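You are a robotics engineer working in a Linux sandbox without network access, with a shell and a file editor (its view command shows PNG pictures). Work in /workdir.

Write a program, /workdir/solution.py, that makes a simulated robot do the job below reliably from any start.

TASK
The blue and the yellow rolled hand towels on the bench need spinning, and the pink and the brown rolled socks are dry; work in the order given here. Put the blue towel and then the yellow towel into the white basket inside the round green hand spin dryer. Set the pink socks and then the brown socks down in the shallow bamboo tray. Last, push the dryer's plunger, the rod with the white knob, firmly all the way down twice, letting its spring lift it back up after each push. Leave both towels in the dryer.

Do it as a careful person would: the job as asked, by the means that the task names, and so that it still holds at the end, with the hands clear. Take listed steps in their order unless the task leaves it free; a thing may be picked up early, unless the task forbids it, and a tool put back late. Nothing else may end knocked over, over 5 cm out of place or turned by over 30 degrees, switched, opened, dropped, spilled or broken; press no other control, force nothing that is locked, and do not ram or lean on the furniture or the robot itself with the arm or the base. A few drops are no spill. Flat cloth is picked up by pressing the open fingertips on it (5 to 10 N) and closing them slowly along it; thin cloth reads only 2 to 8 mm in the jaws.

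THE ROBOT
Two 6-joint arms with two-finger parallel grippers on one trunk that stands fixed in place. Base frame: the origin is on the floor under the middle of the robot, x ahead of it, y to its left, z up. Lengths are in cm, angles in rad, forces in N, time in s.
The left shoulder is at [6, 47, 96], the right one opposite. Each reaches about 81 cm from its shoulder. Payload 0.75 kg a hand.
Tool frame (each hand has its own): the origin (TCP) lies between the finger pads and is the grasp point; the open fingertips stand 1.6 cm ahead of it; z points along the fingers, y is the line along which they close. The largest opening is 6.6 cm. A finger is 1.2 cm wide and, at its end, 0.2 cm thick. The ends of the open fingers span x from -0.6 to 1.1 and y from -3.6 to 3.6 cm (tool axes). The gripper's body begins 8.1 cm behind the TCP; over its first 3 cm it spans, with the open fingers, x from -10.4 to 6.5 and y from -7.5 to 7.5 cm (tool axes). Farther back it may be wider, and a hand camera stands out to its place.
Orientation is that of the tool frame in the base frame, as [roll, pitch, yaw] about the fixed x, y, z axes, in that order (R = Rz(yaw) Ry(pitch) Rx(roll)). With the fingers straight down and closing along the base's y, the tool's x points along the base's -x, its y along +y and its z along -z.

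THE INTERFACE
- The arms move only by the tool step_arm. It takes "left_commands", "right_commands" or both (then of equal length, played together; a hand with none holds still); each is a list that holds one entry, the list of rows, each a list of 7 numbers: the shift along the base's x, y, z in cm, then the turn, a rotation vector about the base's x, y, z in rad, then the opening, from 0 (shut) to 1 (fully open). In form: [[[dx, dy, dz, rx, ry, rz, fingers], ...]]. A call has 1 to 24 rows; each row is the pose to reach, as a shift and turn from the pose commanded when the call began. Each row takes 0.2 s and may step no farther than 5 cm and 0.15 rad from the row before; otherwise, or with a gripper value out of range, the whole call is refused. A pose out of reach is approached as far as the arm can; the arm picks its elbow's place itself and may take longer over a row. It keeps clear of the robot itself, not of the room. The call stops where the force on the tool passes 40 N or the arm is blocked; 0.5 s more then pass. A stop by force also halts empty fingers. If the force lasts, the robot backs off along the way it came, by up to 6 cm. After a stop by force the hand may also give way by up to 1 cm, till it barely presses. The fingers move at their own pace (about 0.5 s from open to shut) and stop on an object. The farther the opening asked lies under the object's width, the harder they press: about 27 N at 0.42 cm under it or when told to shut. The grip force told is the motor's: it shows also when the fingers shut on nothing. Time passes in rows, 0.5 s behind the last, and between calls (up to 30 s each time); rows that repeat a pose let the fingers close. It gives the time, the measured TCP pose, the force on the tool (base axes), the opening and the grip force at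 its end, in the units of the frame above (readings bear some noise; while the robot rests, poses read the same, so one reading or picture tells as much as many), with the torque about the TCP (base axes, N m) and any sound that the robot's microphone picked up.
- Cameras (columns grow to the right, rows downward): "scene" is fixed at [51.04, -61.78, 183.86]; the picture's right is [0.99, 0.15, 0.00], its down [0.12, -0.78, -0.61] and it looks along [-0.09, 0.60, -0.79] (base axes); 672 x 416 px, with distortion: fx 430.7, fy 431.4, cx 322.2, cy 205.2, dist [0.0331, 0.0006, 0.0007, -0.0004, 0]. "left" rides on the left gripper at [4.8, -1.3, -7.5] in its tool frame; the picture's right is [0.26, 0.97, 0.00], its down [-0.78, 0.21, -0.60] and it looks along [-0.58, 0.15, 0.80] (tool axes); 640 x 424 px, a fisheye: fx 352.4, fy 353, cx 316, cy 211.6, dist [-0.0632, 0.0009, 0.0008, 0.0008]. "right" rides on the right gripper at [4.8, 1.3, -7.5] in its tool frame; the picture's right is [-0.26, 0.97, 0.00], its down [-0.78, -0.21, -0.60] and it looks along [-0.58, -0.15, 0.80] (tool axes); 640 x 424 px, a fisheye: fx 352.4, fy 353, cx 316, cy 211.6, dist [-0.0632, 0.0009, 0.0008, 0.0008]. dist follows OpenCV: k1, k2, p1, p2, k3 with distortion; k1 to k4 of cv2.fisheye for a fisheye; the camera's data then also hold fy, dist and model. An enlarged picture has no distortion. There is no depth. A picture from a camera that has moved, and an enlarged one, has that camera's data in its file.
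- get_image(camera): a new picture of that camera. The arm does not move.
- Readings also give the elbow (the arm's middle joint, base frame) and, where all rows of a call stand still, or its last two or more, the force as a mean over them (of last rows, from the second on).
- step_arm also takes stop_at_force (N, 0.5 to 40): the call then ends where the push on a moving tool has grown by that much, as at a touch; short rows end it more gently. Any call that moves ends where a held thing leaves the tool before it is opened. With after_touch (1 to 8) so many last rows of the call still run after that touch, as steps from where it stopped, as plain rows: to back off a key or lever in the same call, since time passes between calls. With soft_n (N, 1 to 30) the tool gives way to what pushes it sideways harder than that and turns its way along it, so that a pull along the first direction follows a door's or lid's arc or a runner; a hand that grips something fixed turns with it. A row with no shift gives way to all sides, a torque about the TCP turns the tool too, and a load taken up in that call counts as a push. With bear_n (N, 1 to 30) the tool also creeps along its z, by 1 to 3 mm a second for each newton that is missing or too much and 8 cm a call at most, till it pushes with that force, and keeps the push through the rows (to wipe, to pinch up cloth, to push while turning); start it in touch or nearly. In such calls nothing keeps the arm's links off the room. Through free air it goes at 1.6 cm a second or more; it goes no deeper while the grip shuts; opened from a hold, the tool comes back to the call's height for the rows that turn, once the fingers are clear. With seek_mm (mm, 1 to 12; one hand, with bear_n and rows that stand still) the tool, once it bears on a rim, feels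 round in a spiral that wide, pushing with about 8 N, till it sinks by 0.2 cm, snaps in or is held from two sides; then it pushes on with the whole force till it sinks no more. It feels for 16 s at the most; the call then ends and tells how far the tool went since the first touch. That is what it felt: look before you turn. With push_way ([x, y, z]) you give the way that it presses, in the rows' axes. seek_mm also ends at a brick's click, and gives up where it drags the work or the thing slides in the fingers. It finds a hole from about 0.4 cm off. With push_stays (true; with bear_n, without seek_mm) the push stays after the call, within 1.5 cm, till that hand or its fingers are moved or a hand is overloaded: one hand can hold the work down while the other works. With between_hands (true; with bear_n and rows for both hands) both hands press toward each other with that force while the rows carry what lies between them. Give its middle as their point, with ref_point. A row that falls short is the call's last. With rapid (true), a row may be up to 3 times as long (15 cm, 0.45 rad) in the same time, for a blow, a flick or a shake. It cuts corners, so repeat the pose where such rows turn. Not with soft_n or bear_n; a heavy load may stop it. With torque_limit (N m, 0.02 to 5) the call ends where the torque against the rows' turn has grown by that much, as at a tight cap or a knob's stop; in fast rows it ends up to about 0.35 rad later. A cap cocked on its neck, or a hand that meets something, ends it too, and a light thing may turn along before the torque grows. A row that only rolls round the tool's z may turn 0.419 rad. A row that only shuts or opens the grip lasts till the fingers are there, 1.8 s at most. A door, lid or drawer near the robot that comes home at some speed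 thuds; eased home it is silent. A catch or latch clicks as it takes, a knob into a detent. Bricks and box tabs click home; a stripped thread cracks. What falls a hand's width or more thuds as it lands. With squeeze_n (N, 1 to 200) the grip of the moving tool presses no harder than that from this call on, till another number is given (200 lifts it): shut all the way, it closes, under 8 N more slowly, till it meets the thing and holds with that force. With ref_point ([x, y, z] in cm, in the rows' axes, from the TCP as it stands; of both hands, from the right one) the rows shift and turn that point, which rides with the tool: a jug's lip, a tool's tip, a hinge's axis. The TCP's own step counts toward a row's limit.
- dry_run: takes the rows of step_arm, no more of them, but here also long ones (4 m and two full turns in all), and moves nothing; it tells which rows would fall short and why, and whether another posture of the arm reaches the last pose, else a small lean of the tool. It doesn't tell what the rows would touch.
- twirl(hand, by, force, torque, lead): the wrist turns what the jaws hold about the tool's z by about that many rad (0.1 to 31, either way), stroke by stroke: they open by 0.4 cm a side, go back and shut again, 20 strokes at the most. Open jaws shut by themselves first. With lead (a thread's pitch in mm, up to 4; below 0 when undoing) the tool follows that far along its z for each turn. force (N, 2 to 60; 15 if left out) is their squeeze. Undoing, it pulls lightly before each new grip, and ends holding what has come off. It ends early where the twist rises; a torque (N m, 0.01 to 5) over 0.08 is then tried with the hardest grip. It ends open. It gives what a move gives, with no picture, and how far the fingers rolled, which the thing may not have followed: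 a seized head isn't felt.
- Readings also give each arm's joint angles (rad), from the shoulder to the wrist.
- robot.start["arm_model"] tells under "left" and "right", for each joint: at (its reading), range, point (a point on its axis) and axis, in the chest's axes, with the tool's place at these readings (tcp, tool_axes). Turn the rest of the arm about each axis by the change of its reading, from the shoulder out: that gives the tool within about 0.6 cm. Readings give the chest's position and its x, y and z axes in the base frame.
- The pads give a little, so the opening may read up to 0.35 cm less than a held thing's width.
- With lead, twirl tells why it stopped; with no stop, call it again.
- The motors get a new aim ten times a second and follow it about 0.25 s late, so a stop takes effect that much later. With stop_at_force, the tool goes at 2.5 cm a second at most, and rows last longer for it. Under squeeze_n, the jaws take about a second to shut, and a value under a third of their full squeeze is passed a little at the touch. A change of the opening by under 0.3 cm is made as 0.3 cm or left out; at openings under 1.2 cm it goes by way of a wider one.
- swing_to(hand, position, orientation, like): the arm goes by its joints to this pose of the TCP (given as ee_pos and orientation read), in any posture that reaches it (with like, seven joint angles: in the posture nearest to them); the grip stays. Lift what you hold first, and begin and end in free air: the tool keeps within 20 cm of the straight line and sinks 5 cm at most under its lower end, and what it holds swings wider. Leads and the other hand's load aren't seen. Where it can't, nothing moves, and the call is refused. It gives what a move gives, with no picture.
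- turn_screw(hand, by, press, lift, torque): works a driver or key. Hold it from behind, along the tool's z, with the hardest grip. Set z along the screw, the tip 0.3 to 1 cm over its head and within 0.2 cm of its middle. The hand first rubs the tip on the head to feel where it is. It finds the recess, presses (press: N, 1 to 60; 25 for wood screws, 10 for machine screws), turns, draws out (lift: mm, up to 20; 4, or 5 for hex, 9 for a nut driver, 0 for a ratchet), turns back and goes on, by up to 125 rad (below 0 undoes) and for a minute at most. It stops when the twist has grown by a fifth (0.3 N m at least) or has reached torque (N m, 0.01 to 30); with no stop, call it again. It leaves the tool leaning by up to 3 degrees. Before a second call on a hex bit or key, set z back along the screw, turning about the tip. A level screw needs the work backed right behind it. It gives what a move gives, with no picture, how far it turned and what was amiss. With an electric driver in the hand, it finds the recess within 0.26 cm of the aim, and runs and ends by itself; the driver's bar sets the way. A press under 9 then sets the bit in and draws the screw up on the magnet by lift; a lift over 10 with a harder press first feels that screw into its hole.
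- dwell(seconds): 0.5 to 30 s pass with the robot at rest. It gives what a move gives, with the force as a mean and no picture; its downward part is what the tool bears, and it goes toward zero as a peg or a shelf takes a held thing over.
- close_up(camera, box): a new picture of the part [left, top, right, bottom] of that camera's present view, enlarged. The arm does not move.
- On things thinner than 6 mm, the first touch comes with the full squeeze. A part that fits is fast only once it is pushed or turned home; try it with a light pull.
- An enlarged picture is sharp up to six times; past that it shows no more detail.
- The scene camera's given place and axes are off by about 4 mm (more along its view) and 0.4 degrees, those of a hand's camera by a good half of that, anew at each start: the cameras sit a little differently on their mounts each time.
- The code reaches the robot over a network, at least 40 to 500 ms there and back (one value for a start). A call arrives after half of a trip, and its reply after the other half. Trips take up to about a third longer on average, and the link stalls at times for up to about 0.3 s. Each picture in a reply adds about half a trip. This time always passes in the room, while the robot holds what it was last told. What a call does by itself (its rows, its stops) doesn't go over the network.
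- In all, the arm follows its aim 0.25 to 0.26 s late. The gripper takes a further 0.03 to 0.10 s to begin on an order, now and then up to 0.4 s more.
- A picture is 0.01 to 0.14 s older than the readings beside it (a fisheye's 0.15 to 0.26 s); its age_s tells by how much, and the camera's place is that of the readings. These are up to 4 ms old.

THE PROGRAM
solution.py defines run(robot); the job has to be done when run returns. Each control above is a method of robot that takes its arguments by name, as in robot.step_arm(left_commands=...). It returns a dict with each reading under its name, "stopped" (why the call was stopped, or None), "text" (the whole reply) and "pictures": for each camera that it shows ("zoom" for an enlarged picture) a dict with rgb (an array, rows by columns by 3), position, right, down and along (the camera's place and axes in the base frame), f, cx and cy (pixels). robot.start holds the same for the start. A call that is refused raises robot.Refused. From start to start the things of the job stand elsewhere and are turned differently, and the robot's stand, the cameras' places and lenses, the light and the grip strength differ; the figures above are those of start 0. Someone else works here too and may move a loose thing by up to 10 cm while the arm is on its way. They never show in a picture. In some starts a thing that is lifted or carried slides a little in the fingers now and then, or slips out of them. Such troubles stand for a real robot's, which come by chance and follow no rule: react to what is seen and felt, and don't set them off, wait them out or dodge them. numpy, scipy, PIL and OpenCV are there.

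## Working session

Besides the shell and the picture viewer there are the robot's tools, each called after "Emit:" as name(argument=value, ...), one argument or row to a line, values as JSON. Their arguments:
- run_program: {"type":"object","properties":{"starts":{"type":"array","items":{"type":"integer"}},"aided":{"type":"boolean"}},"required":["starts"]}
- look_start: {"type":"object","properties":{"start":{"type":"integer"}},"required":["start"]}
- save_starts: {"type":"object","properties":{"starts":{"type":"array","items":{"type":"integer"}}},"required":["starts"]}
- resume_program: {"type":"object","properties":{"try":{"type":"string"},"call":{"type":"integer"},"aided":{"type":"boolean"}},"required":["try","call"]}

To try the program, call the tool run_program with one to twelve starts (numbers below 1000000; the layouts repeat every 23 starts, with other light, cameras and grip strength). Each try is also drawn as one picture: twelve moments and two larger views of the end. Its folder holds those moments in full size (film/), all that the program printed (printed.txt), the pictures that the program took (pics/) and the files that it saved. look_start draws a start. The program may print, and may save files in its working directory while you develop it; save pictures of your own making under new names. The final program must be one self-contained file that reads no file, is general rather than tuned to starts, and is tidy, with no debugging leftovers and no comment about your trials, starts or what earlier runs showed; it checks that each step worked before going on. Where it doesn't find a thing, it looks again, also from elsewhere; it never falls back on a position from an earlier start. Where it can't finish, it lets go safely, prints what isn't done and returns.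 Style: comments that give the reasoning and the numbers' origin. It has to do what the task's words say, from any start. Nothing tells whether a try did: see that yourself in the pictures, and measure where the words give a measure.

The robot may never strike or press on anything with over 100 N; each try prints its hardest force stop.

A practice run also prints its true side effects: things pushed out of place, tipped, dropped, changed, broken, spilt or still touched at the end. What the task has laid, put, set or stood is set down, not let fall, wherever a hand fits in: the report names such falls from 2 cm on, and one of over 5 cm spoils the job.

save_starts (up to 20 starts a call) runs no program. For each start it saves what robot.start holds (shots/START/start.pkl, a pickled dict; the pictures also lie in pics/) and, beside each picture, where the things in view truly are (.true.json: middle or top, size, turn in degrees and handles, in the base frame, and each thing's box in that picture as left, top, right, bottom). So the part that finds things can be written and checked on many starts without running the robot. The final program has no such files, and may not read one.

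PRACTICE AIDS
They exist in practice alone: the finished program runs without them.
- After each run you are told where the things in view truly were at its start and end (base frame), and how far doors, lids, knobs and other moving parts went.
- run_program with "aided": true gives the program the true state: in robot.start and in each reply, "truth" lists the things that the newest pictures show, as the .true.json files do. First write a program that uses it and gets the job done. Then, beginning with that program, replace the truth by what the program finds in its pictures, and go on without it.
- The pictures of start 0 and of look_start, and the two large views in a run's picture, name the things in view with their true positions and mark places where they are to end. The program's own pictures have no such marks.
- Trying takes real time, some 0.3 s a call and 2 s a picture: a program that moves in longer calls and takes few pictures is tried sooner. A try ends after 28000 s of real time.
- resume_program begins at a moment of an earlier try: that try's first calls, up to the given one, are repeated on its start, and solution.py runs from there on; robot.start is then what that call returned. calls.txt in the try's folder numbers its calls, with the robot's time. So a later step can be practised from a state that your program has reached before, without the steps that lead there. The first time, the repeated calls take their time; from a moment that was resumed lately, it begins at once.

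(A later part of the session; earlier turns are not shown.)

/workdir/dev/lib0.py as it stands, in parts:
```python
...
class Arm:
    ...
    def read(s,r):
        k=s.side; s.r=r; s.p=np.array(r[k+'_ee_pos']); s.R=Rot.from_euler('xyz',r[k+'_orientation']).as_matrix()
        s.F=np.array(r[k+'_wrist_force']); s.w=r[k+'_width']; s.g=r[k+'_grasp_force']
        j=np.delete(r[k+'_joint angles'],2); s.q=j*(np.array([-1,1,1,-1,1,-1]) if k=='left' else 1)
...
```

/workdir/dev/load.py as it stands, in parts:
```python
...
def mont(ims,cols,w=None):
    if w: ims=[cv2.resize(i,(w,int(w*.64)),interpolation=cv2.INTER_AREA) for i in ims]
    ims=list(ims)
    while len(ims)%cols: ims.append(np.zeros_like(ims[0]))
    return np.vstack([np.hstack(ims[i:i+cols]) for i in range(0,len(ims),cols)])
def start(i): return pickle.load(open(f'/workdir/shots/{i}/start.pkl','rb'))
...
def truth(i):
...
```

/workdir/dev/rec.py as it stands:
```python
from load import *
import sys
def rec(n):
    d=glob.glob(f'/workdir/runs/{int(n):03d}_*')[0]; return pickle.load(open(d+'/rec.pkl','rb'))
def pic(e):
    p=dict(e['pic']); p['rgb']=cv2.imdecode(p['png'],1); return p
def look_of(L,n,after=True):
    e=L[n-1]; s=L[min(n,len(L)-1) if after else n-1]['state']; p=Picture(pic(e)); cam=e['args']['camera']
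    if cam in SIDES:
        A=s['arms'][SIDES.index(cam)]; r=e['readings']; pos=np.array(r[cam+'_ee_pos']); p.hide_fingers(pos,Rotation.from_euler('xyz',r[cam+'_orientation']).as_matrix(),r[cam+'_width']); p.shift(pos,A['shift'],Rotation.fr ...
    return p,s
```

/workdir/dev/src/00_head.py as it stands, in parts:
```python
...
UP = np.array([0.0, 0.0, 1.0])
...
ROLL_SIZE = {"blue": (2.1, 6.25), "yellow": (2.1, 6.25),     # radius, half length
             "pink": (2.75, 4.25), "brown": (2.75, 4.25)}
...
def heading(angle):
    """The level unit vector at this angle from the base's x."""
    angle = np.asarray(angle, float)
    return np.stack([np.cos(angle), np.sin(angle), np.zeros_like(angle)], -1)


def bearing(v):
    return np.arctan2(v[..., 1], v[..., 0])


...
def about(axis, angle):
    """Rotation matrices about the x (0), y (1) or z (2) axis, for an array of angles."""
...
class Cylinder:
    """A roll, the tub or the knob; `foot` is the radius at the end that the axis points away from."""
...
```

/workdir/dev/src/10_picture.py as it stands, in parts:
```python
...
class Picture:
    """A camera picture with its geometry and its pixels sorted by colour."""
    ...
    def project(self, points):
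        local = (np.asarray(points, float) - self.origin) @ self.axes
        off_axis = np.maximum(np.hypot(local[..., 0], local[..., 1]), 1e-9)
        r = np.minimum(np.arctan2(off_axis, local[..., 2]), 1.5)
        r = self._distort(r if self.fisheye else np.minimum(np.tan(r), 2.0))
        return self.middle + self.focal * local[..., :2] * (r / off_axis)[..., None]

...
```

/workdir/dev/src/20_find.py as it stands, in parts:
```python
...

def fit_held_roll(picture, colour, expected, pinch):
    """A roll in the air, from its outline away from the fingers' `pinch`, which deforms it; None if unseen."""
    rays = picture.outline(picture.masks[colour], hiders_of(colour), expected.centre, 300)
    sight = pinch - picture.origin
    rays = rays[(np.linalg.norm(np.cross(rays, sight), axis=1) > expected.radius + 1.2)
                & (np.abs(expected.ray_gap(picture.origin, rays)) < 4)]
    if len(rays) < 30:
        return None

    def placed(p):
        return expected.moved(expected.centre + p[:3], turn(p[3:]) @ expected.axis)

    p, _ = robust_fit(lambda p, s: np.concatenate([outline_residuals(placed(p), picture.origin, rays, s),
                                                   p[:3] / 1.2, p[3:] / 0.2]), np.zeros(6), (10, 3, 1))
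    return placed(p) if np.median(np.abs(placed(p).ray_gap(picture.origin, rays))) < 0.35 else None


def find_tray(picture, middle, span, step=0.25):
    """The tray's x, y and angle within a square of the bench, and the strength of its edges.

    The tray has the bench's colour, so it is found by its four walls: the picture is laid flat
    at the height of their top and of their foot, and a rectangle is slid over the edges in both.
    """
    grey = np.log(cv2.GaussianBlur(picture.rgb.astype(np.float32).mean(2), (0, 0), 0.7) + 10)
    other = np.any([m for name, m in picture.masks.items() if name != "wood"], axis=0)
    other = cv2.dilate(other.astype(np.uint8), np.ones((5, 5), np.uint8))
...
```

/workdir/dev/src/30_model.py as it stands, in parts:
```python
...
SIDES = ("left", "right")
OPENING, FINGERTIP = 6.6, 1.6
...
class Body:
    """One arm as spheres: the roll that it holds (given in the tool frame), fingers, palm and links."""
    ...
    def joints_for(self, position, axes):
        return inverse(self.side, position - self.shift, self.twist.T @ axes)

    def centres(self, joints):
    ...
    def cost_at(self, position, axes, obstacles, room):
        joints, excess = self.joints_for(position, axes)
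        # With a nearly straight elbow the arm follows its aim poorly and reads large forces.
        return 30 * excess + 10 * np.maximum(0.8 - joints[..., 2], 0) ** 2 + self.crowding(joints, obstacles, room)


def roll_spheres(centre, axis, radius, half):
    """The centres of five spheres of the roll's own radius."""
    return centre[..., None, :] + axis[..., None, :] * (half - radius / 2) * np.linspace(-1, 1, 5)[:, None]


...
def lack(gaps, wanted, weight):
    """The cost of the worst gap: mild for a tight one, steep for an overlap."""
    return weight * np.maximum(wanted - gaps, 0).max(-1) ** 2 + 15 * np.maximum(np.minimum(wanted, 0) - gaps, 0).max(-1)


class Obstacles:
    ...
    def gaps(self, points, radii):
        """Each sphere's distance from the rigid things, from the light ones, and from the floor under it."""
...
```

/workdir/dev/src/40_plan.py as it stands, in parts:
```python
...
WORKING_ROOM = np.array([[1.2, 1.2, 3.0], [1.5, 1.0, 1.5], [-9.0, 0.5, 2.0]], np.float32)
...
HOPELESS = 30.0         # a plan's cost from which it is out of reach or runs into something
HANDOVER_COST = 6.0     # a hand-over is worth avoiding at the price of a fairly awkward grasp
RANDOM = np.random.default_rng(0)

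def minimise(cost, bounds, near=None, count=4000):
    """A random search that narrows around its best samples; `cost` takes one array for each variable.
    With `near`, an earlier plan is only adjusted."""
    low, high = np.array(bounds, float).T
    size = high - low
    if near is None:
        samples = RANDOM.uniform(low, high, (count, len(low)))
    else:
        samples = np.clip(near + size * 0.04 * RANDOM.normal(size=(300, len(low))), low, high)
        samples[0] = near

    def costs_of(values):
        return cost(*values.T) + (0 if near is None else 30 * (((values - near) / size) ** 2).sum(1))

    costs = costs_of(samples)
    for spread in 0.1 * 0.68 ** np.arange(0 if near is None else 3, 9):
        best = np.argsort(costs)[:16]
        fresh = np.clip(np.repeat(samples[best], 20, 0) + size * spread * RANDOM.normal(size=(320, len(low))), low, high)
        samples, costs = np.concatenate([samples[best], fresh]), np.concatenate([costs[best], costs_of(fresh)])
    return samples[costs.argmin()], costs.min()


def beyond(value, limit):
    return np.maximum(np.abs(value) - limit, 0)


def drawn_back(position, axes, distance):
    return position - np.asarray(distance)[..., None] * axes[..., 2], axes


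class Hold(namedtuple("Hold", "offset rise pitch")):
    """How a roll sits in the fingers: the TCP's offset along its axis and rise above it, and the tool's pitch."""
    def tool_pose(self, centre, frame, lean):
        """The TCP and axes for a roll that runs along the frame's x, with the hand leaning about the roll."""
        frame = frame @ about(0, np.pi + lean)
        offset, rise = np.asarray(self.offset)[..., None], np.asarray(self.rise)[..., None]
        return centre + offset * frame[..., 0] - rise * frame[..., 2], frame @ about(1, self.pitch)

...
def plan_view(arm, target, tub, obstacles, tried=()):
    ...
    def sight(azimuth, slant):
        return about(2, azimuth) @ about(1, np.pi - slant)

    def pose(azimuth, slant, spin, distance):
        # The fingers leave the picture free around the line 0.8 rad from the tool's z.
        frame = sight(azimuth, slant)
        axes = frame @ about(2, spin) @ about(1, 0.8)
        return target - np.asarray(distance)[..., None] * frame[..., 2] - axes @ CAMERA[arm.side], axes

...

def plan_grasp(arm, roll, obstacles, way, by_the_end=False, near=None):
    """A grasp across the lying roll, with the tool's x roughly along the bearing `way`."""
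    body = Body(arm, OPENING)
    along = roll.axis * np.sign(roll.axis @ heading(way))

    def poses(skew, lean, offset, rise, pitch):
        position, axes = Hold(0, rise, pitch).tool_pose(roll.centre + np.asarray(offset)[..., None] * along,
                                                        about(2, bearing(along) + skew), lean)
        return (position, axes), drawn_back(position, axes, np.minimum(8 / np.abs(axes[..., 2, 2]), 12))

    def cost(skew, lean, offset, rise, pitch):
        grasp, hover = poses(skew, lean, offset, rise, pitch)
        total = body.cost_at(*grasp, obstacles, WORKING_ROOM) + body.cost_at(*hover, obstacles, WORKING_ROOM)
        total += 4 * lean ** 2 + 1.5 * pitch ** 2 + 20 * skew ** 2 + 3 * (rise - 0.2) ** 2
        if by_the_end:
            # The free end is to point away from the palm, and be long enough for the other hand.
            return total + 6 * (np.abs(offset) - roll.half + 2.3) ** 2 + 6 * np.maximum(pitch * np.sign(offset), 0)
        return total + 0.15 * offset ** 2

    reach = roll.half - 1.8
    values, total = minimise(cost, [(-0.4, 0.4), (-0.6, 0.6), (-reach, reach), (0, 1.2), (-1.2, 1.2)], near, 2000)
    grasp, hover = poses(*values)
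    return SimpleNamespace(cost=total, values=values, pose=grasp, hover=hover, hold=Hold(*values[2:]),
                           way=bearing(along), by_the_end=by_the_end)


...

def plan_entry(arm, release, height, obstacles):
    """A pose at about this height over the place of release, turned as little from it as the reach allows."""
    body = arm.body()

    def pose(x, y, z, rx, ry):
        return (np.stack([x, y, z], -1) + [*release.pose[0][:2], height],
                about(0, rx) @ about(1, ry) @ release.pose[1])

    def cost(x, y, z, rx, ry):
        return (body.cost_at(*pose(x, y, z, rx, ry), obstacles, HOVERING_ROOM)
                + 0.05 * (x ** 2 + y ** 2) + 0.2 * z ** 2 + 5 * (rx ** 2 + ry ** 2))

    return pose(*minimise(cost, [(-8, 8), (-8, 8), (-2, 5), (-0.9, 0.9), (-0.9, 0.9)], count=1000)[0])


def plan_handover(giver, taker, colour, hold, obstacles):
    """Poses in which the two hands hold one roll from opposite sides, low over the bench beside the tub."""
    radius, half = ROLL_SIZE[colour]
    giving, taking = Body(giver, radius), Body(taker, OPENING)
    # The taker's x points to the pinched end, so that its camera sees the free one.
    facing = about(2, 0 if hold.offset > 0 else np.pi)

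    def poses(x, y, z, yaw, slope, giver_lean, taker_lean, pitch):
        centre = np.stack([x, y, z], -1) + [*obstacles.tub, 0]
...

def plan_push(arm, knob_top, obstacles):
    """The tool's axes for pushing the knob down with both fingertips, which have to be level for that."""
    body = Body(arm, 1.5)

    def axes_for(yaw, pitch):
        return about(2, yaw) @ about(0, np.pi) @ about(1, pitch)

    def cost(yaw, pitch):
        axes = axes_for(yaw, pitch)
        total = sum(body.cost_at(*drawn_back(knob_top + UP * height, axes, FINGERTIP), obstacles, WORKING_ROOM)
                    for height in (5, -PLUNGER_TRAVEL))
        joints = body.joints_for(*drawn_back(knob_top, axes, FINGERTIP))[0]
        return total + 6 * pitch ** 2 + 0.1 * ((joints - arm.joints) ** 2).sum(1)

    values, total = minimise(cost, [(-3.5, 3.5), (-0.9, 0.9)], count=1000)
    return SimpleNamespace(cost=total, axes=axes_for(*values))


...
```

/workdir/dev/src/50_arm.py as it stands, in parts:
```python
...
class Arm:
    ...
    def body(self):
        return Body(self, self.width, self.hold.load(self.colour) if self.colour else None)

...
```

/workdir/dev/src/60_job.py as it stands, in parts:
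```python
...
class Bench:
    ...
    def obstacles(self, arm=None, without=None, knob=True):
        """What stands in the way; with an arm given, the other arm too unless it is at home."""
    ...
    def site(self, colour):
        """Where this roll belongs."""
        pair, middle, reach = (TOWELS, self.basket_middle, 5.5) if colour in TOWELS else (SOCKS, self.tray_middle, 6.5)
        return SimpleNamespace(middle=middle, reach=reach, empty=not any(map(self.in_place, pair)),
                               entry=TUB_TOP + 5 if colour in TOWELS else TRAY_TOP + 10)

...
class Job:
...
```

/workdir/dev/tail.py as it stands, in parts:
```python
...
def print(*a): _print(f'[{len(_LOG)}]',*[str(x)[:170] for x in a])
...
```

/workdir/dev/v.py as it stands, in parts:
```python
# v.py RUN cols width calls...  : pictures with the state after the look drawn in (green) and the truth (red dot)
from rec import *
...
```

```bash
cd /workdir/dev; cat > t11.py <<'E'
from load import *
import sys,time
class R:
    class Refused(Exception): pass
def mg(arm,body,pose,ob):
    q,b=body.joints_for(*pose); g=ob.gaps(body.centres(q),body.radii); k=body.part>0
    return f'(b{b:.1f} r{min(g[0].min(),9):.1f} l{min(g[1].min(),9):.1f} f{min(g[2][k].min(),9):.1f} e{q[2]:.1f})'
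for i in map(int,sys.argv[1:]):
    r=R(); r.start=dict(start(i)); job=Job(r); B=job.bench; T=truth(i)
    B.tub=T['tub']; B.tray=np.array([*T['tray'][:2],np.pi/2]); B.plunger_votes[int(round(np.degrees(bearing(T['knob'].centre-T['tub'].centre))))%360]=1
    B.rolls={c:T[c] for c in ROLL_SIZE if c!='blue'}; B.unsure=set()
    ob=B.obstacles(without='yellow'); L,Rr=job.arms
    gi,ta=Body(L,5.2),Body(Rr,6.6); radius,half=ROLL_SIZE['yellow']
    def poses(x,y,yaw,gl,gp,tl,tp,to,flip,go):
        c=np.stack([x,y,np.full_like(x,87.1)],-1); fr=about(2,yaw)
        g=Hold(go,.2,gp).tool_pose(c,fr,gl); t=Hold(to,.2,tp).tool_pose(c,about(2,yaw+np.pi*(flip>0)),tl)
        return c,g,t
    def cost(x,y,yaw,gl,gp,tl,tp,to,flip,go):
        c,g,t=poses(x,y,yaw,gl,gp,tl,tp,to,flip,go)
        tot=gi.cost_at(*g,ob,WORKING_ROOM)+ta.cost_at(*t,ob,WORKING_ROOM)+ta.cost_at(*drawn_back(*t,8),ob,WORKING_ROOM)
        rg,li,_=ob.gaps(roll_spheres(c,heading(yaw),radius,half),radius)
        return tot+lack(rg,2,1)+lack(li,2,2)+4*(gl**2+tl**2)+1.5*(gp**2+tp**2)+.15*to**2+.15*go**2
    v,c=minimise(cost,[(26,70),(-25,25),(-3.5,3.5),(-.6,.6),(-1,1),(-.6,.6),(-1,1),(-4,4),(-1,1),(-4,4)],count=20000)
    cc,g,t=poses(*[np.array(x) for x in v]); d=np.degrees(v)
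    print(i,f'c{c:.1f} at {v[0]:.0f},{v[1]:.0f}@{d[2]:.0f} giver l{d[3]:.0f} p{d[4]:.0f} o{v[9]:.1f}',mg(L,gi,g,ob),f'taker l{d[5]:.0f} p{d[6]:.0f} o{v[7]:.1f}',mg(Rr,ta,t,ob),'tub',T['tub'].centre[:2],flush=True)
E
python t11.py $(seq 0 22)
```

```text
0 c0.0 at 26,-5@48 giver l0 p-0 o0.0 (b0.0 r9.0 l9.0 f0.6 e0.9) taker l0 p0 o-0.0 (b0.0 r9.0 l9.0 f0.6 e1.5) tub [ 55.5 -15. ]
1 c0.0 at 27,-5@117 giver l-0 p-0 o0.0 (b0.0 r5.4 l9.0 f0.6 e0.9) taker l0 p0 o-0.0 (b0.0 r9.0 l9.0 f0.6 e1.5) tub [ 50.5 -20. ]
2 c0.0 at 26,1@-158 giver l-0 p-1 o-0.0 (b0.0 r4.7 l9.0 f0.6 e1.3) taker l0 p0 o0.0 (b0.0 r4.8 l8.8 f0.6 e1.2) tub [ 40.5 -20. ]
3 c0.0 at 31,2@51 giver l1 p0 o0.0 (b0.0 r6.6 l9.0 f0.6 e1.2) taker l-0 p-1 o0.1 (b0.0 r6.6 l9.0 f0.6 e1.0) tub [ 47.41 -20.1 ]
4 c0.0 at 27,4@177 giver l0 p-3 o0.1 (b0.0 r7.7 l5.2 f0.6 e1.5) taker l1 p7 o0.1 (b0.0 r7.9 l5.2 f0.6 e1.1) tub [ 40.5 -20. ]
5 c0.0 at 26,-1@19 giver l-0 p-0 o-0.0 (b0.0 r9.0 l9.0 f0.6 e1.2) taker l-0 p-0 o0.0 (b0.0 r9.0 l8.1 f0.6 e1.3) tub [ 45.5 -35. ]
6 c0.0 at 27,3@43 giver l1 p1 o0.1 (b0.0 r6.0 l8.2 f0.6 e1.4) taker l0 p-2 o0.0 (b0.0 r6.1 l8.4 f0.6 e1.1) tub [ 40.5 -20. ]
7 c0.0 at 27,-4@83 giver l0 p0 o0.0 (b0.0 r6.6 l9.0 f0.7 e0.9) taker l-0 p-0 o0.0 (b0.0 r8.6 l9.0 f0.6 e1.4) tub [ 45.5 -25. ]
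8 c0.0 at 31,2@-191 giver l2 p3 o-0.1 (b0.0 r4.0 l5.3 f0.6 e1.2) taker l-2 p-1 o-0.1 (b0.0 r3.4 l5.4 f0.5 e1.1) tub [ 40.5 -20. ]
9 c0.0 at 26,-5@135 giver l-0 p-0 o-0.0 (b0.0 r5.3 l5.7 f0.6 e0.9) taker l0 p0 o0.0 (b0.0 r5.3 l5.6 f0.6 e1.5) tub [ 40.5 -30. ]
10 c0.0 at 26,1@158 giver l-0 p-0 o0.0 (b0.0 r9.0 l9.0 f0.6 e1.3) taker l-0 p-0 o-0.0 (b0.0 r9.0 l9.0 f0.6 e1.2) tub [ 52.63 -30.5 ]
11 c0.1 at 27,6@8 giver l-1 p-4 o0.1 (b0.0 r3.3 l9.0 f0.6 e1.6) taker l3 p7 o-0.4 (b0.0 r3.5 l9.0 f0.5 e1.0) tub [45.5 -5. ]
12 c0.1 at 26,0@34 giver l-2 p-7 o0.2 (b0.0 r4.2 l8.3 f0.5 e1.3) taker l-2 p6 o0.3 (b0.0 r4.3 l8.6 f0.6 e1.3) tub [ 40.5 -20. ]
13 c0.1 at 26,8@200 giver l3 p1 o0.0 (b0.0 r3.1 l8.9 f0.5 e1.7) taker l1 p12 o-0.5 (b0.0 r3.6 l9.0 f0.6 e0.9) tub [ 40.5 -10. ]
14 c0.0 at 26,-5@164 giver l-0 p-1 o-0.2 (b0.0 r9.0 l5.8 f0.6 e0.9) taker l-0 p3 o-0.1 (b0.0 r9.0 l5.5 f0.7 e1.5) tub [ 45.5 -35. ]
15 c0.0 at 26,-4@99 giver l-0 p0 o-0.0 (b0.0 r9.0 l9.0 f0.6 e1.0) taker l0 p0 o-0.0 (b0.0 r9.0 l9.0 f0.6 e1.4) tub [ 40.5 -35. ]
16 c0.0 at 28,2@27 giver l0 p0 o0.0 (b0.0 r9.0 l9.0 f0.6 e1.3) taker l-0 p-0 o0.0 (b0.0 r9.0 l9.0 f0.6 e1.1) tub [ 55.5 -15. ]
17 c0.0 at 29,1@-34 giver l-0 p-0 o0.0 (b0.0 r7.8 l9.0 f0.6 e1.2) taker l-0 p-0 o-0.0 (b0.0 r3.5 l9.0 f0.6 e1.1) tub [ 52.71 -13.4 ]
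18 c0.0 at 30,3@41 giver l1 p0 o0.0 (b0.0 r3.1 l9.0 f0.6 e1.3) taker l-0 p-2 o0.1 (b0.0 r3.2 l9.0 f0.6 e1.0) tub [ 45.5 -15. ]
19 c0.0 at 26,3@108 giver l0 p-2 o-0.0 (b0.0 r3.6 l9.0 f0.6 e1.4) taker l-0 p2 o0.0 (b0.0 r8.6 l9.0 f0.7 e1.0) tub [ 45.5 -15. ]
20 c0.0 at 26,-3@113 giver l0 p1 o-0.0 (b0.0 r9.0 l2.5 f0.6 e1.0) taker l-0 p-0 o-0.0 (b0.0 r9.0 l1.9 f0.6 e1.4) tub [ 43.42 -42.3 ]
21 c1.6 at 26,17@17 giver l-9 p29 o-0.4 (b0.0 r2.9 l7.2 f0.5 e2.2) taker l10 p34 o-1.5 (b0.0 r2.9 l9.0 f0.4 e0.8) tub [32.11 -7.9 ]
22 c0.0 at 26,-6@16 giver l0 p-0 o-0.0 (b0.0 r9.0 l9.0 f0.6 e0.8) taker l-0 p-0 o0.0 (b0.0 r7.0 l9.0 f0.6 e1.5) tub [ 50.5 -20. ]
```

```bash
cd /workdir/dev; cat > t12.py <<'E'
from load import *
import sys
ims=[]
for i in map(int,sys.argv[1:]):
    p=Picture(start(i)['pictures']['scene']); T=truth(i)
    xs=np.arange(100,10,-.25); ys=np.arange(65,-65,-.25)
    P=np.stack(list(np.meshgrid(xs,ys,indexing='ij'))+[np.full((len(xs),len(ys)),85.)],-1)
    im=cv2.remap(p.rgb[...,::-1].copy(),p.project(P).astype(np.float32),None,cv2.INTER_LINEAR)
    for x in range(20,100,10): cv2.line(im,(0,(100-x)*4),(12,(100-x)*4),(0,0,255),1); cv2.putText(im,str(x),(14,(100-x)*4+4),0,.4,(0,0,255),1)
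    c=T['tub'].centre; cv2.circle(im,(int((65-c[1])*4),int((100-c[0])*4)),52,(255,0,0),1)
    cv2.putText(im,f'{i} tub {c[0]:.0f},{c[1]:.0f}',(200,18),0,.6,(0,255,255),2); ims.append(im)
cv2.imwrite('a.png',mont(ims,3))
E
python t12.py 0 2 3 10 11 13 17 20 21
```

```text
(no output)
```

View /workdir/dev/a.png

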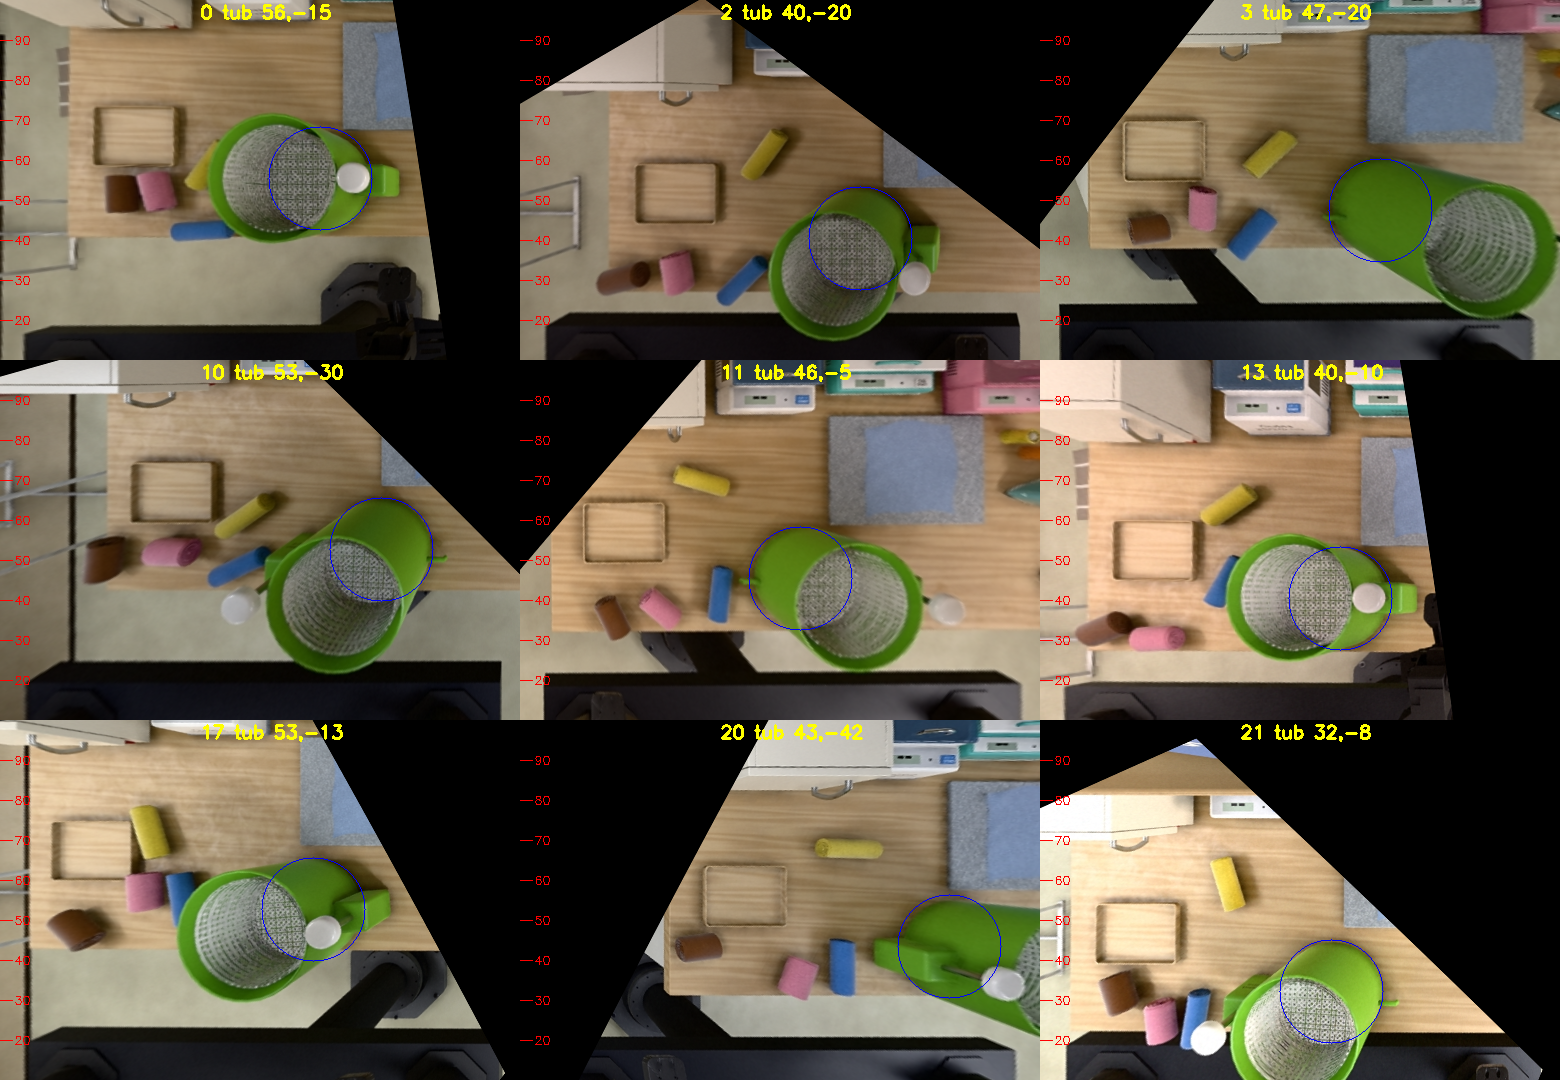

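```bash
cd /workdir/dev; sed -i 's/        return tot+lack(rg,2,1)/        tot=tot+5*np.maximum(T["tub"].centre[0]-7-(x-4*np.abs(np.cos(yaw))),0)**2\n        return tot+lack(rg,2,1)/' t11.py; python t11.py $(seq 0 22)
```

```text
0 c2.1 at 52,9@188 giver l3 p-12 o-0.1 (b0.0 r3.3 l3.0 f0.5 e0.8) taker l16 p44 o-1.4 (b0.0 r2.8 l3.0 f0.3 e0.6) tub [ 55.5 -15. ]
1 c1.4 at 49,5@13 giver l-1 p30 o1.5 (b0.0 r3.8 l3.4 f0.9 e1.0) taker l-6 p-34 o0.6 (b0.0 r3.0 l2.5 f0.4 e0.8) tub [ 50.5 -20. ]
2 c0.3 at 38,5@-169 giver l2 p9 o0.5 (b0.0 r5.1 l4.3 f0.6 e1.1) taker l1 p19 o-0.5 (b0.0 r3.1 l3.5 f0.7 e0.8) tub [ 40.5 -20. ]
3 c1.0 at 44,7@38 giver l-2 p38 o-0.1 (b0.0 r4.4 l3.7 f0.9 e1.0) taker l1 p24 o-0.8 (b0.0 r3.4 l3.4 f0.8 e0.8) tub [ 47.41 -20.1 ]
4 c0.4 at 38,5@17 giver l1 p-18 o-0.2 (b0.0 r5.0 l3.7 f0.6 e0.9) taker l3 p-21 o0.4 (b0.0 r3.3 l3.1 f0.5 e0.9) tub [ 40.5 -20. ]
5 c0.3 at 42,-5@133 giver l-3 p-24 o0.1 (b0.0 r9.0 l1.2 f0.5 e1.0) taker l2 p1 o-0.2 (b0.0 r8.0 l2.2 f0.6 e1.0) tub [ 45.5 -35. ]
6 c0.2 at 37,4@-164 giver l-0 p3 o0.3 (b0.0 r3.1 l2.8 f0.6 e1.1) taker l-2 p17 o-0.5 (b0.0 r3.1 l2.4 f0.6 e0.9) tub [ 40.5 -20. ]
7 c0.2 at 43,3@20 giver l-2 p6 o0.7 (b0.0 r7.6 l6.5 f0.6 e0.8) taker l4 p15 o-0.3 (b0.0 r4.3 l5.2 f0.5 e0.8) tub [ 45.5 -25. ]
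8 c0.2 at 38,5@-173 giver l-0 p8 o0.0 (b0.0 r3.7 l2.7 f0.7 e1.0) taker l-1 p-20 o0.1 (b0.0 r3.1 l2.2 f0.6 e0.9) tub [ 40.5 -20. ]
9 c0.2 at 38,-3@1 giver l-5 p6 o0.3 (b0.0 r7.3 l1.5 f0.5 e0.8) taker l-2 p-17 o0.2 (b0.0 r6.8 l1.0 f0.5 e1.3) tub [ 40.5 -30. ]
10 c1.0 at 50,5@26 giver l-8 p19 o0.9 (b0.0 r7.7 l4.9 f0.4 e0.9) taker l-2 p-32 o1.0 (b0.0 r5.9 l6.5 f0.5 e0.8) tub [ 52.63 -30.5 ]
11 c7.4 at 42,18@200 giver l11 p39 o-3.0 (b0.0 r7.5 l3.3 f0.5 e1.1) taker l-8 p-52 o3.9 (b0.0 r2.2 l3.8 f0.4 e0.5) tub [45.5 -5. ]
12 c0.8 at 37,5@13 giver l-6 p29 o-0.6 (b0.0 r5.1 l4.5 f0.6 e1.5) taker l-3 p-26 o0.5 (b0.0 r3.9 l3.4 f0.5 e1.1) tub [ 40.5 -20. ]
13 c1.4 at 37,15@25 giver l-3 p-25 o-0.5 (b0.0 r6.4 l4.4 f0.5 e1.5) taker l-4 p-42 o0.9 (b0.0 r2.9 l3.2 f0.5 e0.7) tub [ 40.5 -10. ]
14 c0.4 at 43,-5@-199 giver l0 p-25 o0.3 (b0.0 r9.0 l2.9 f0.6 e0.8) taker l0 p10 o-0.1 (b0.0 r9.0 l3.9 f0.7 e1.0) tub [ 45.5 -35. ]
15 c0.2 at 40,-4@142 giver l1 p-14 o0.5 (b0.0 r9.0 l3.0 f0.6 e0.9) taker l1 p5 o-0.1 (b0.0 r7.7 l2.0 f0.6 e1.0) tub [ 40.5 -35. ]
16 c2.9 at 52,9@201 giver l8 p-20 o-1.3 (b0.0 r4.2 l3.3 f0.2 e1.0) taker l-1 p45 o-2.2 (b0.0 r2.9 l3.2 f1.1 e0.6) tub [ 55.5 -15. ]
17 c3.2 at 49,12@34 giver l-20 p37 o0.0 (b0.0 r6.0 l4.7 f0.1 e1.5) taker l3 p-49 o1.1 (b0.0 r3.1 l2.7 f0.7 e0.6) tub [ 52.71 -13.4 ]
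18 c1.5 at 42,11@28 giver l2 p3 o1.3 (b0.0 r6.1 l5.1 f0.6 e1.2) taker l-2 p-31 o2.3 (b0.0 r3.5 l3.9 f0.6 e0.8) tub [ 45.5 -15. ]
19 c0.8 at 43,10@192 giver l4 p3 o0.5 (b0.0 r4.4 l2.2 f0.5 e1.2) taker l8 p38 o0.1 (b0.0 r3.0 l2.0 f0.6 e0.8) tub [ 45.5 -15. ]
20 c0.7 at 39,-13@134 giver l6 p-31 o0.2 (b0.0 r6.8 l1.2 f0.4 e0.7) taker l-3 p-18 o-0.1 (b0.0 r3.0 l2.4 f0.5 e1.5) tub [ 43.42 -42.3 ]
21 c3.8 at 54,-5@100 giver l7 p-44 o3.3 (b0.0 r3.5 l9.0 f0.5 e0.7) taker l1 p-44 o0.6 (b0.0 r2.6 l9.0 f0.7 e0.8) tub [32.11 -7.9 ]
22 c0.6 at 47,7@-142 giver l2 p-1 o0.3 (b0.0 r7.1 l5.0 f0.6 e0.8) taker l4 p-31 o0.9 (b0.0 r4.9 l4.4 f0.5 e0.8) tub [ 50.5 -20. ]
```

```bash
cd /workdir/dev; cp -r src src_v1_airhandover
python - <<'E'
import re
p='src/40_plan.py'; s=open(p).read()
s=s.replace('''HANDOVER_COST = 6.0     # a hand-over is worth avoiding at the price of a fairly awkward grasp
''','''RELAY_COST = 4.0        # laying a roll down on the way is worth avoiding at the price of a slightly awkward grasp
''')
s=s.replace('''        samples = RANDOM.uniform(low, high, (count, len(low)))
''','''        # A third of the samples are drawn toward the middle of the bounds, where the plain solutions lie.
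        pull = np.minimum(RANDOM.uniform(0, 3, (count, 1)), 1)
        samples = (low + high) / 2 + pull * size * RANDOM.uniform(-0.5, 0.5, (count, len(low)))
''')
s=s.replace('''        # The fingers leave the picture free around the line 0.8 rad from the tool's z.
        frame = sight(azimuth, slant)
        axes = frame @ about(2, spin) @ about(1, 0.8)''','''        # The fingers leave the picture free around the line 0.45 rad from the tool's z.
        frame = sight(azimuth, slant)
        axes = frame @ about(2, spin) @ about(1, 0.45)''')
a=s.index('def plan_grasp('); b=s.index('def plan_entry(')
s=s[:a]+'''def grasp_poses(centre, way, skew, lean, offset, rise, pitch):
    """The poses at and over a lying roll that runs along the bearing `way`."""
    position, axes = Hold(0, rise, pitch).tool_pose(centre + np.asarray(offset)[..., None] * heading(way),
                                                    about(2, way + skew), lean)
    return (position, axes), drawn_back(position, axes, np.minimum(8 / np.abs(axes[..., 2, 2]), 12))


def grasp_cost(body, obstacles, centre, way, skew, lean, offset, rise, pitch):
    """Best is an upright hand, square to the roll and at its middle."""
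    return (sum(body.cost_at(*pose, obstacles, WORKING_ROOM)
                for pose in grasp_poses(centre, way, skew, lean, offset, rise, pitch))
            + 4 * lean ** 2 + 1.5 * pitch ** 2 + 20 * skew ** 2 + 3 * (rise - 0.2) ** 2 + 0.15 * offset ** 2)


def plan_grasp(arm, roll, obstacles, way, near=None):
    """A grasp across the lying roll, with the tool's x roughly along the bearing `way`."""
    body, reach = Body(arm, OPENING), roll.half - 1.8
    way = bearing(roll.axis * np.sign(roll.axis @ heading(way)))
    values, total = minimise(lambda *values: grasp_cost(body, obstacles, roll.centre, way, *values),
                             [(-0.4, 0.4), (-0.6, 0.6), (-reach, reach), (0, 1.2), (-1.2, 1.2)], near, 2000)
    pose, hover = grasp_poses(roll.centre, way, *values)
    return SimpleNamespace(cost=total, values=values, pose=pose, hover=hover, hold=Hold(*values[2:]), way=way)


def release_width(colour):
    """Wide enough to free the roll; a wider hand has less room in the basket."""
    return min(2 * ROLL_SIZE[colour][0] + 1.0, OPENING)


class Laying:
    """Ways to lay a held roll down at (x, y) from a point of a floor.

    The pitch may differ somewhat from the hold's: the roll pivots in the soft pinch as its lower end lands.
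    """

    def __init__(self, arm, colour, hold, origin, obstacles):
        self.body, self.hold, self.obstacles = Body(arm, release_width(colour)), hold, obstacles
        self.radius, self.half = ROLL_SIZE[colour]
        self.origin = origin + UP * self.radius

    def centre(self, x, y):
        return self.origin + np.stack([x, y, 0 * x], -1)

    def poses(self, x, y, yaw, lean, pitch):
        position, axes = self.hold._replace(pitch=pitch).tool_pose(self.centre(x, y) + UP * 0.3, about(2, yaw), lean)
        return (position, axes), (position + UP * 4, axes)

    def cost(self, x, y, yaw, lean, pitch):
        down, above = self.poses(x, y, yaw, lean, pitch)
        rigid, light, _ = self.obstacles.gaps(roll_spheres(self.centre(x, y), heading(yaw), self.radius, self.half),
                                              self.radius)
        pivoting = pitch - self.hold.pitch
        return (self.body.cost_at(*down, self.obstacles, WORKING_ROOM) + 30 * self.body.joints_for(*above)[1]
                + lack(rigid, 1.2, 1) + lack(light, 1.5, 2) + 2 * lean ** 2 + 5 * pivoting ** 2 + 30 * beyond(pivoting, 0.45))

    def best(self, cost, reach, further_bounds, near, count):
        """The plan of least `cost`, which takes the five variables above and further ones."""
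        values, total = minimise(cost, [(-reach, reach), (-reach, reach), (-3.5, 3.5), (-0.6, 0.6), (-1.0, 1.0),
                                        *further_bounds], near, count)
        down, above = self.poses(*values[:5])
        return SimpleNamespace(cost=total, values=values, pose=down, above=above,
                               roll=Cylinder(self.centre(*values[:2]), heading(values[2]), self.radius, self.half))


def plan_release(arm, colour, hold, site, obstacles, near=None):
    """Where and how to lay a held roll down within a site; the first of a pair leaves a place beside it."""
    laying = Laying(arm, colour, hold, site.middle, obstacles)

    def cost(x, y, yaw, lean, pitch, next_lean):
        total = laying.cost(x, y, yaw, lean, pitch)
        if site.empty:
            across = y * np.cos(yaw) - x * np.sin(yaw)
            beside = laying.cost(x + 2 * across * np.sin(yaw), y - 2 * across * np.cos(yaw), yaw, next_lean, pitch)
            total = (total + beside) / 2 + 4 * np.maximum(laying.radius + 1.1 - np.abs(across), 0) ** 2
        return total + 0.02 * (x ** 2 + y ** 2)

    return laying.best(cost, site.reach, [(-0.6, 0.6)], near, 4000)


def plan_relay(giver, taker, colour, hold, site, obstacles, near=None):
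    """Where on the bench one hand can lay a held roll down so that the `taker` gets a good grasp on it."""
    laying, taking = Laying(giver, colour, hold, site.middle, obstacles), Body(taker, OPENING)

    def cost(x, y, yaw, lean, pitch, flip, taker_lean, offset, taker_pitch):
        centre = laying.centre(x, y)
        total = laying.cost(x, y, yaw, lean, pitch) + grasp_cost(
            taking, obstacles, centre, yaw + np.pi * (flip > 0), 0, taker_lean, offset, 0.2, taker_pitch)
        # The roll may land a little off, and a steeply pitched hand has little room in the basket.
        light = obstacles.gaps(roll_spheres(centre, heading(yaw), laying.radius, laying.half), laying.radius)[1]
        return (total + lack(light, 3.0, 0.5) + 6 * beyond(taker_pitch, 0.5) ** 2
                + 5 * np.maximum(site.front - centre[:, 0], 0) ** 2)

    return laying.best(cost, site.reach, [(-1, 1), (-0.6, 0.6), (-3, 3), (-1.0, 1.0)], near, 12000)


'''+s[b:]
a=s.index('def plan_handover('); b=s.index('def plan_push(')
s=s[:a]+s[b:]
open(p,'w').write(s)

p='src/20_find.py'; s=open(p).read()
a=s.index('def fit_held_roll('); b=s.index('def find_tray(')
s=s[:a]+s[b:]
open(p,'w').write(s)
E
python v.py 7 3 560 $(python - <<'E'
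from rec import *
T0,L,N=rec(7)
print(*[e['n'] for e in L if e['args'].get('camera') in SIDES and e['n']>70][:12])
E
); python r.py 7 70 141 | cut -c1-150
```

```text
70 167s put_away/look/hand_picture r shift 0.0 -0.7 0.2 twist -2.0 1.1 -0.6 bl(41.6 -17.3)
71 174s lay_down/travel_to/travel rx13 at 40.2 -24.1 97.5 w1.1 F 2 1 5
72 175s lay_down/settle_at/move_to rx5 at 40.3 -23.7 92.7 w1.1 F 4 2 6
73 176s put_away/lay_down/set_fingers rx1 at 40.2 -23.6 92.6 w5.2 F 4 4 6
74 178s put_away/lay_down/move_to rx4 at 40.8 -23.4 96.5 w5.2 F -1 -0 -9
75 182s put_away/travel_to/travel rx11 at 41.1 -23.6 111.4 w5.2 F -4 -3 -7
76 183s deliver/put_away/set_fingers rx1 at 41.2 -23.6 111.4 w6.6 F -6 -6 -11
77 183s put_away/look/hand_picture r shift -0.2 -0.7 0.1 twist -1.9 0.4 -0.7 bl(41.8 -16.6) ye(38.8 -22.4)
78 183s locate/glance/scene_picture ye(38.6 -23.8) unsure=
79 183s locate/glance/scene_picture
80 183s _run_code/deliver/scene_picture tray(52.25 23.75 1.57)
81 192s travel/go_home/travel rx9 at 30.4 -47.7 117.9 w6.6 F 10 -1 10
82 196s travel/travel_to/travel lx18 at 32.3 17.1 95.2 w6.6 F 2 -1 6
83 196s pick/look/hand_picture l shift 0.2 -0.1 -0.6 twist -0.8 -2.1 0.8 pi(32.2 17.0)
84 198s deliver/pick/move_to lx2 at 32.2 16.8 93.1 w6.6 F 2 -2 5
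85 198s pick/look/hand_picture l shift 0.2 -0.2 -0.7 twist -0.9 -2.0 0.8 pi(32.3 17.3)
86 200s deliver/pick/move_to lx2 at 32.3 17.3 93.0 w6.6 F 10 -12 -0
87 201s pick/settle_at/move_to lx6 at 32.4 17.3 87.9 w6.6 F 1 -2 6
88 204s pick/grip/set_fingers lx1 at 32.4 17.3 87.7 w2.4 F -4 5 3
89 206s deliver/pick/move_to lx6 at 32.3 17.5 96.2 w2.1 F 0 0 -9
90 211s travel/travel_to/travel lx18 at 52.1 20.3 96.0 w2.1 F -7 4 -1
91 211s put_away/glance/scene_picture tray(51.25 24.25 1.57)
92 211s put_away/look/hand_picture l shift 0.2 -0.2 -0.3 twist -0.9 -2.0 0.8
93 214s lay_down/travel_to/travel lx3 at 51.3 20.2 92.7 w2.1 F 4 -2 5
94 215s lay_down/settle_at/move_to lx4 at 51.2 20.5 88.6 w2.1 F 3 -2 6
95 216s put_away/lay_down/set_fingers lx1 at 51.2 20.4 88.3 w6.5 F 1 -0 3
96 218s put_away/lay_down/move_to lx5 at 51.2 20.5 92.7 w6.5 F -1 0 -7
97 223s travel/travel_to/travel lx11 at 44.0 24.4 108.2 w6.5 F -22 6 -10
98 223s inspect/look/hand_picture l shift 0.3 0.1 -0.3 twist 2.6 -1.9 1.4 pi(52.2 20.8) unsure= tray(52.43 25.80 1.24)
99 223s locate/glance/scene_picture
100 223s _run_code/deliver/scene_picture tray(51.68 23.55 1.57)
101 230s travel/travel_to/travel lx13 at 40.4 29.9 101.7 w6.5 F 16 -6 3
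102 233s travel/travel_to/travel lx12 at 34.1 36.8 95.3 w6.5 F 12 -4 3
103 233s pick/look/hand_picture l shift 0.1 -0.3 -0.2 twist 2.1 -1.8 0.6 br(34.1 37.1)
104 235s deliver/pick/move_to lx3 at 34.1 37.1 92.9 w6.5 F 0 -1 6
105 235s pick/look/hand_picture l shift 0.1 -0.3 -0.3 twist 2.0 -1.6 0.5 br(34.3 37.2)
106 238s pick/settle_at/move_to lx5 at 34.6 37.3 87.8 w6.5 F 2 -0 6
107 240s pick/grip/set_fingers lx1 at 34.4 37.3 87.6 w2.6 F -2 1 3
108 242s deliver/pick/move_to lx5 at 34.1 37.2 96.3 w2.3 F 1 1 -9
109 247s travel/travel_to/travel lx19 at 51.7 27.9 96.1 w2.2 F -18 7 -5
110 247s put_away/glance/scene_picture tray(51.68 24.05 1.57)
111 247s put_away/look/hand_picture l shift 0.4 -0.2 -0.9 twist 5.0 -3.4 1.2 pi(52.0 20.8)
112 250s lay_down/travel_to/travel lx2 at 51.8 27.9 92.5 w2.2 F 2 -2 5
113 251s lay_down/settle_at/move_to lx4 at 51.7 28.0 88.7 w2.2 F 1 -1 5
114 252s put_away/lay_down/set_fingers lx1 at 51.7 28.0 88.5 w6.5 F 4 0 5
115 254s put_away/lay_down/move_to lx5 at 51.7 28.2 92.7 w6.5 F 1 0 -8
116 259s travel/travel_to/travel lx13 at 42.4 26.9 107.4 w6.5 F -4 1 -7
117 259s inspect/look/hand_picture l shift 0.2 -0.2 -0.8 twist 3.0 -1.2 1.6 pi(52.0 20.3) br(52.6 27.1) unsure= tray(52.95 25.48 1.20)
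118 259s pump/glance/scene_picture
119 263s travel/go_home/travel lx7 at 30.2 46.6 114.7 w6.5 F 9 -2 11
120 266s travel/travel_to/travel rx9 at 40.2 -36.9 115.1 w6.6 F -15 -5 -12
121 266s find_knob/look/hand_picture r shift -0.5 -0.6 0.1 twist -1.0 2.1 -0.7 bl(42.0 -16.9) ye(38.9 -22.0)
122 270s pump/push_down/set_fingers rx1 at 40.0 -36.7 115.0 w1.5 F -10 -2 -5
123 271s push_down/settle_at/move_to rx5 at 39.7 -37.5 110.9 w1.5 F 16 6 10
124 272s push_down/settle_at/move_to rx2 at 40.0 -37.3 110.4 w1.5 F -1 1 6
125 274s pump/push_down/move_to rx4 at 39.9 -37.3 104.0 w1.5 F 5 1 28
126 275s pump/push_down/move_to rx1 at 39.9 -37.3 103.2 w1.5 F -9 -3 16
127 276s pump/push_down/move_to rx1 at 39.9 -37.3 102.6 w1.5 F 4 2 32
128 277s pump/push_down/move_to rx1 at 39.9 -37.3 103.3 w1.5 F -6 0 15 STOP
129 280s pump/settle_at/move_to rx10 at 40.1 -37.1 113.4 w1.5 F -16 -3 -13
130 281s _run_code/pump/set_fingers rx1 at 40.1 -37.1 113.5 w6.6 F -11 -2 -7
131 281s find_knob/look/hand_picture r shift -0.6 -0.6 0.1 twist -1.2 1.9 -1.1 ye(48.2 -21.1)
132 284s pump/push_down/set_fingers rx1 at 39.9 -37.1 113.5 w1.5 F -6 -2 -3
133 286s push_down/settle_at/move_to rx3 at 39.9 -37.4 110.7 w1.5 F 16 5 9
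134 287s pump/push_down/move_to rx5 at 39.9 -37.4 103.6 w1.6 F -6 -3 30
135 288s pump/push_down/move_to rx1 at 39.9 -37.3 102.7 w1.5 F -16 -8 18
136 289s pump/push_down/move_to rx1 at 40.0 -37.4 102.3 w1.5 F -1 -4 33
137 290s pump/push_down/move_to rx1 at 39.9 -37.4 103.3 w1.5 F -6 -1 14 STOP
138 293s pump/settle_at/move_to rx10 at 39.8 -37.2 113.5 w1.5 F -14 -4 -13
139 294s _run_code/pump/set_fingers rx1 at 39.9 -37.3 113.5 w6.6 F 2 -0 3
140 294s find_knob/look/hand_picture r shift -0.6 -0.6 0.1 twist -1.1 1.9 -1.0
141 298s withdraw/go_home/travel rx9 at 29.3 -47.7 115.7 w6.6 F 10 1 7
```

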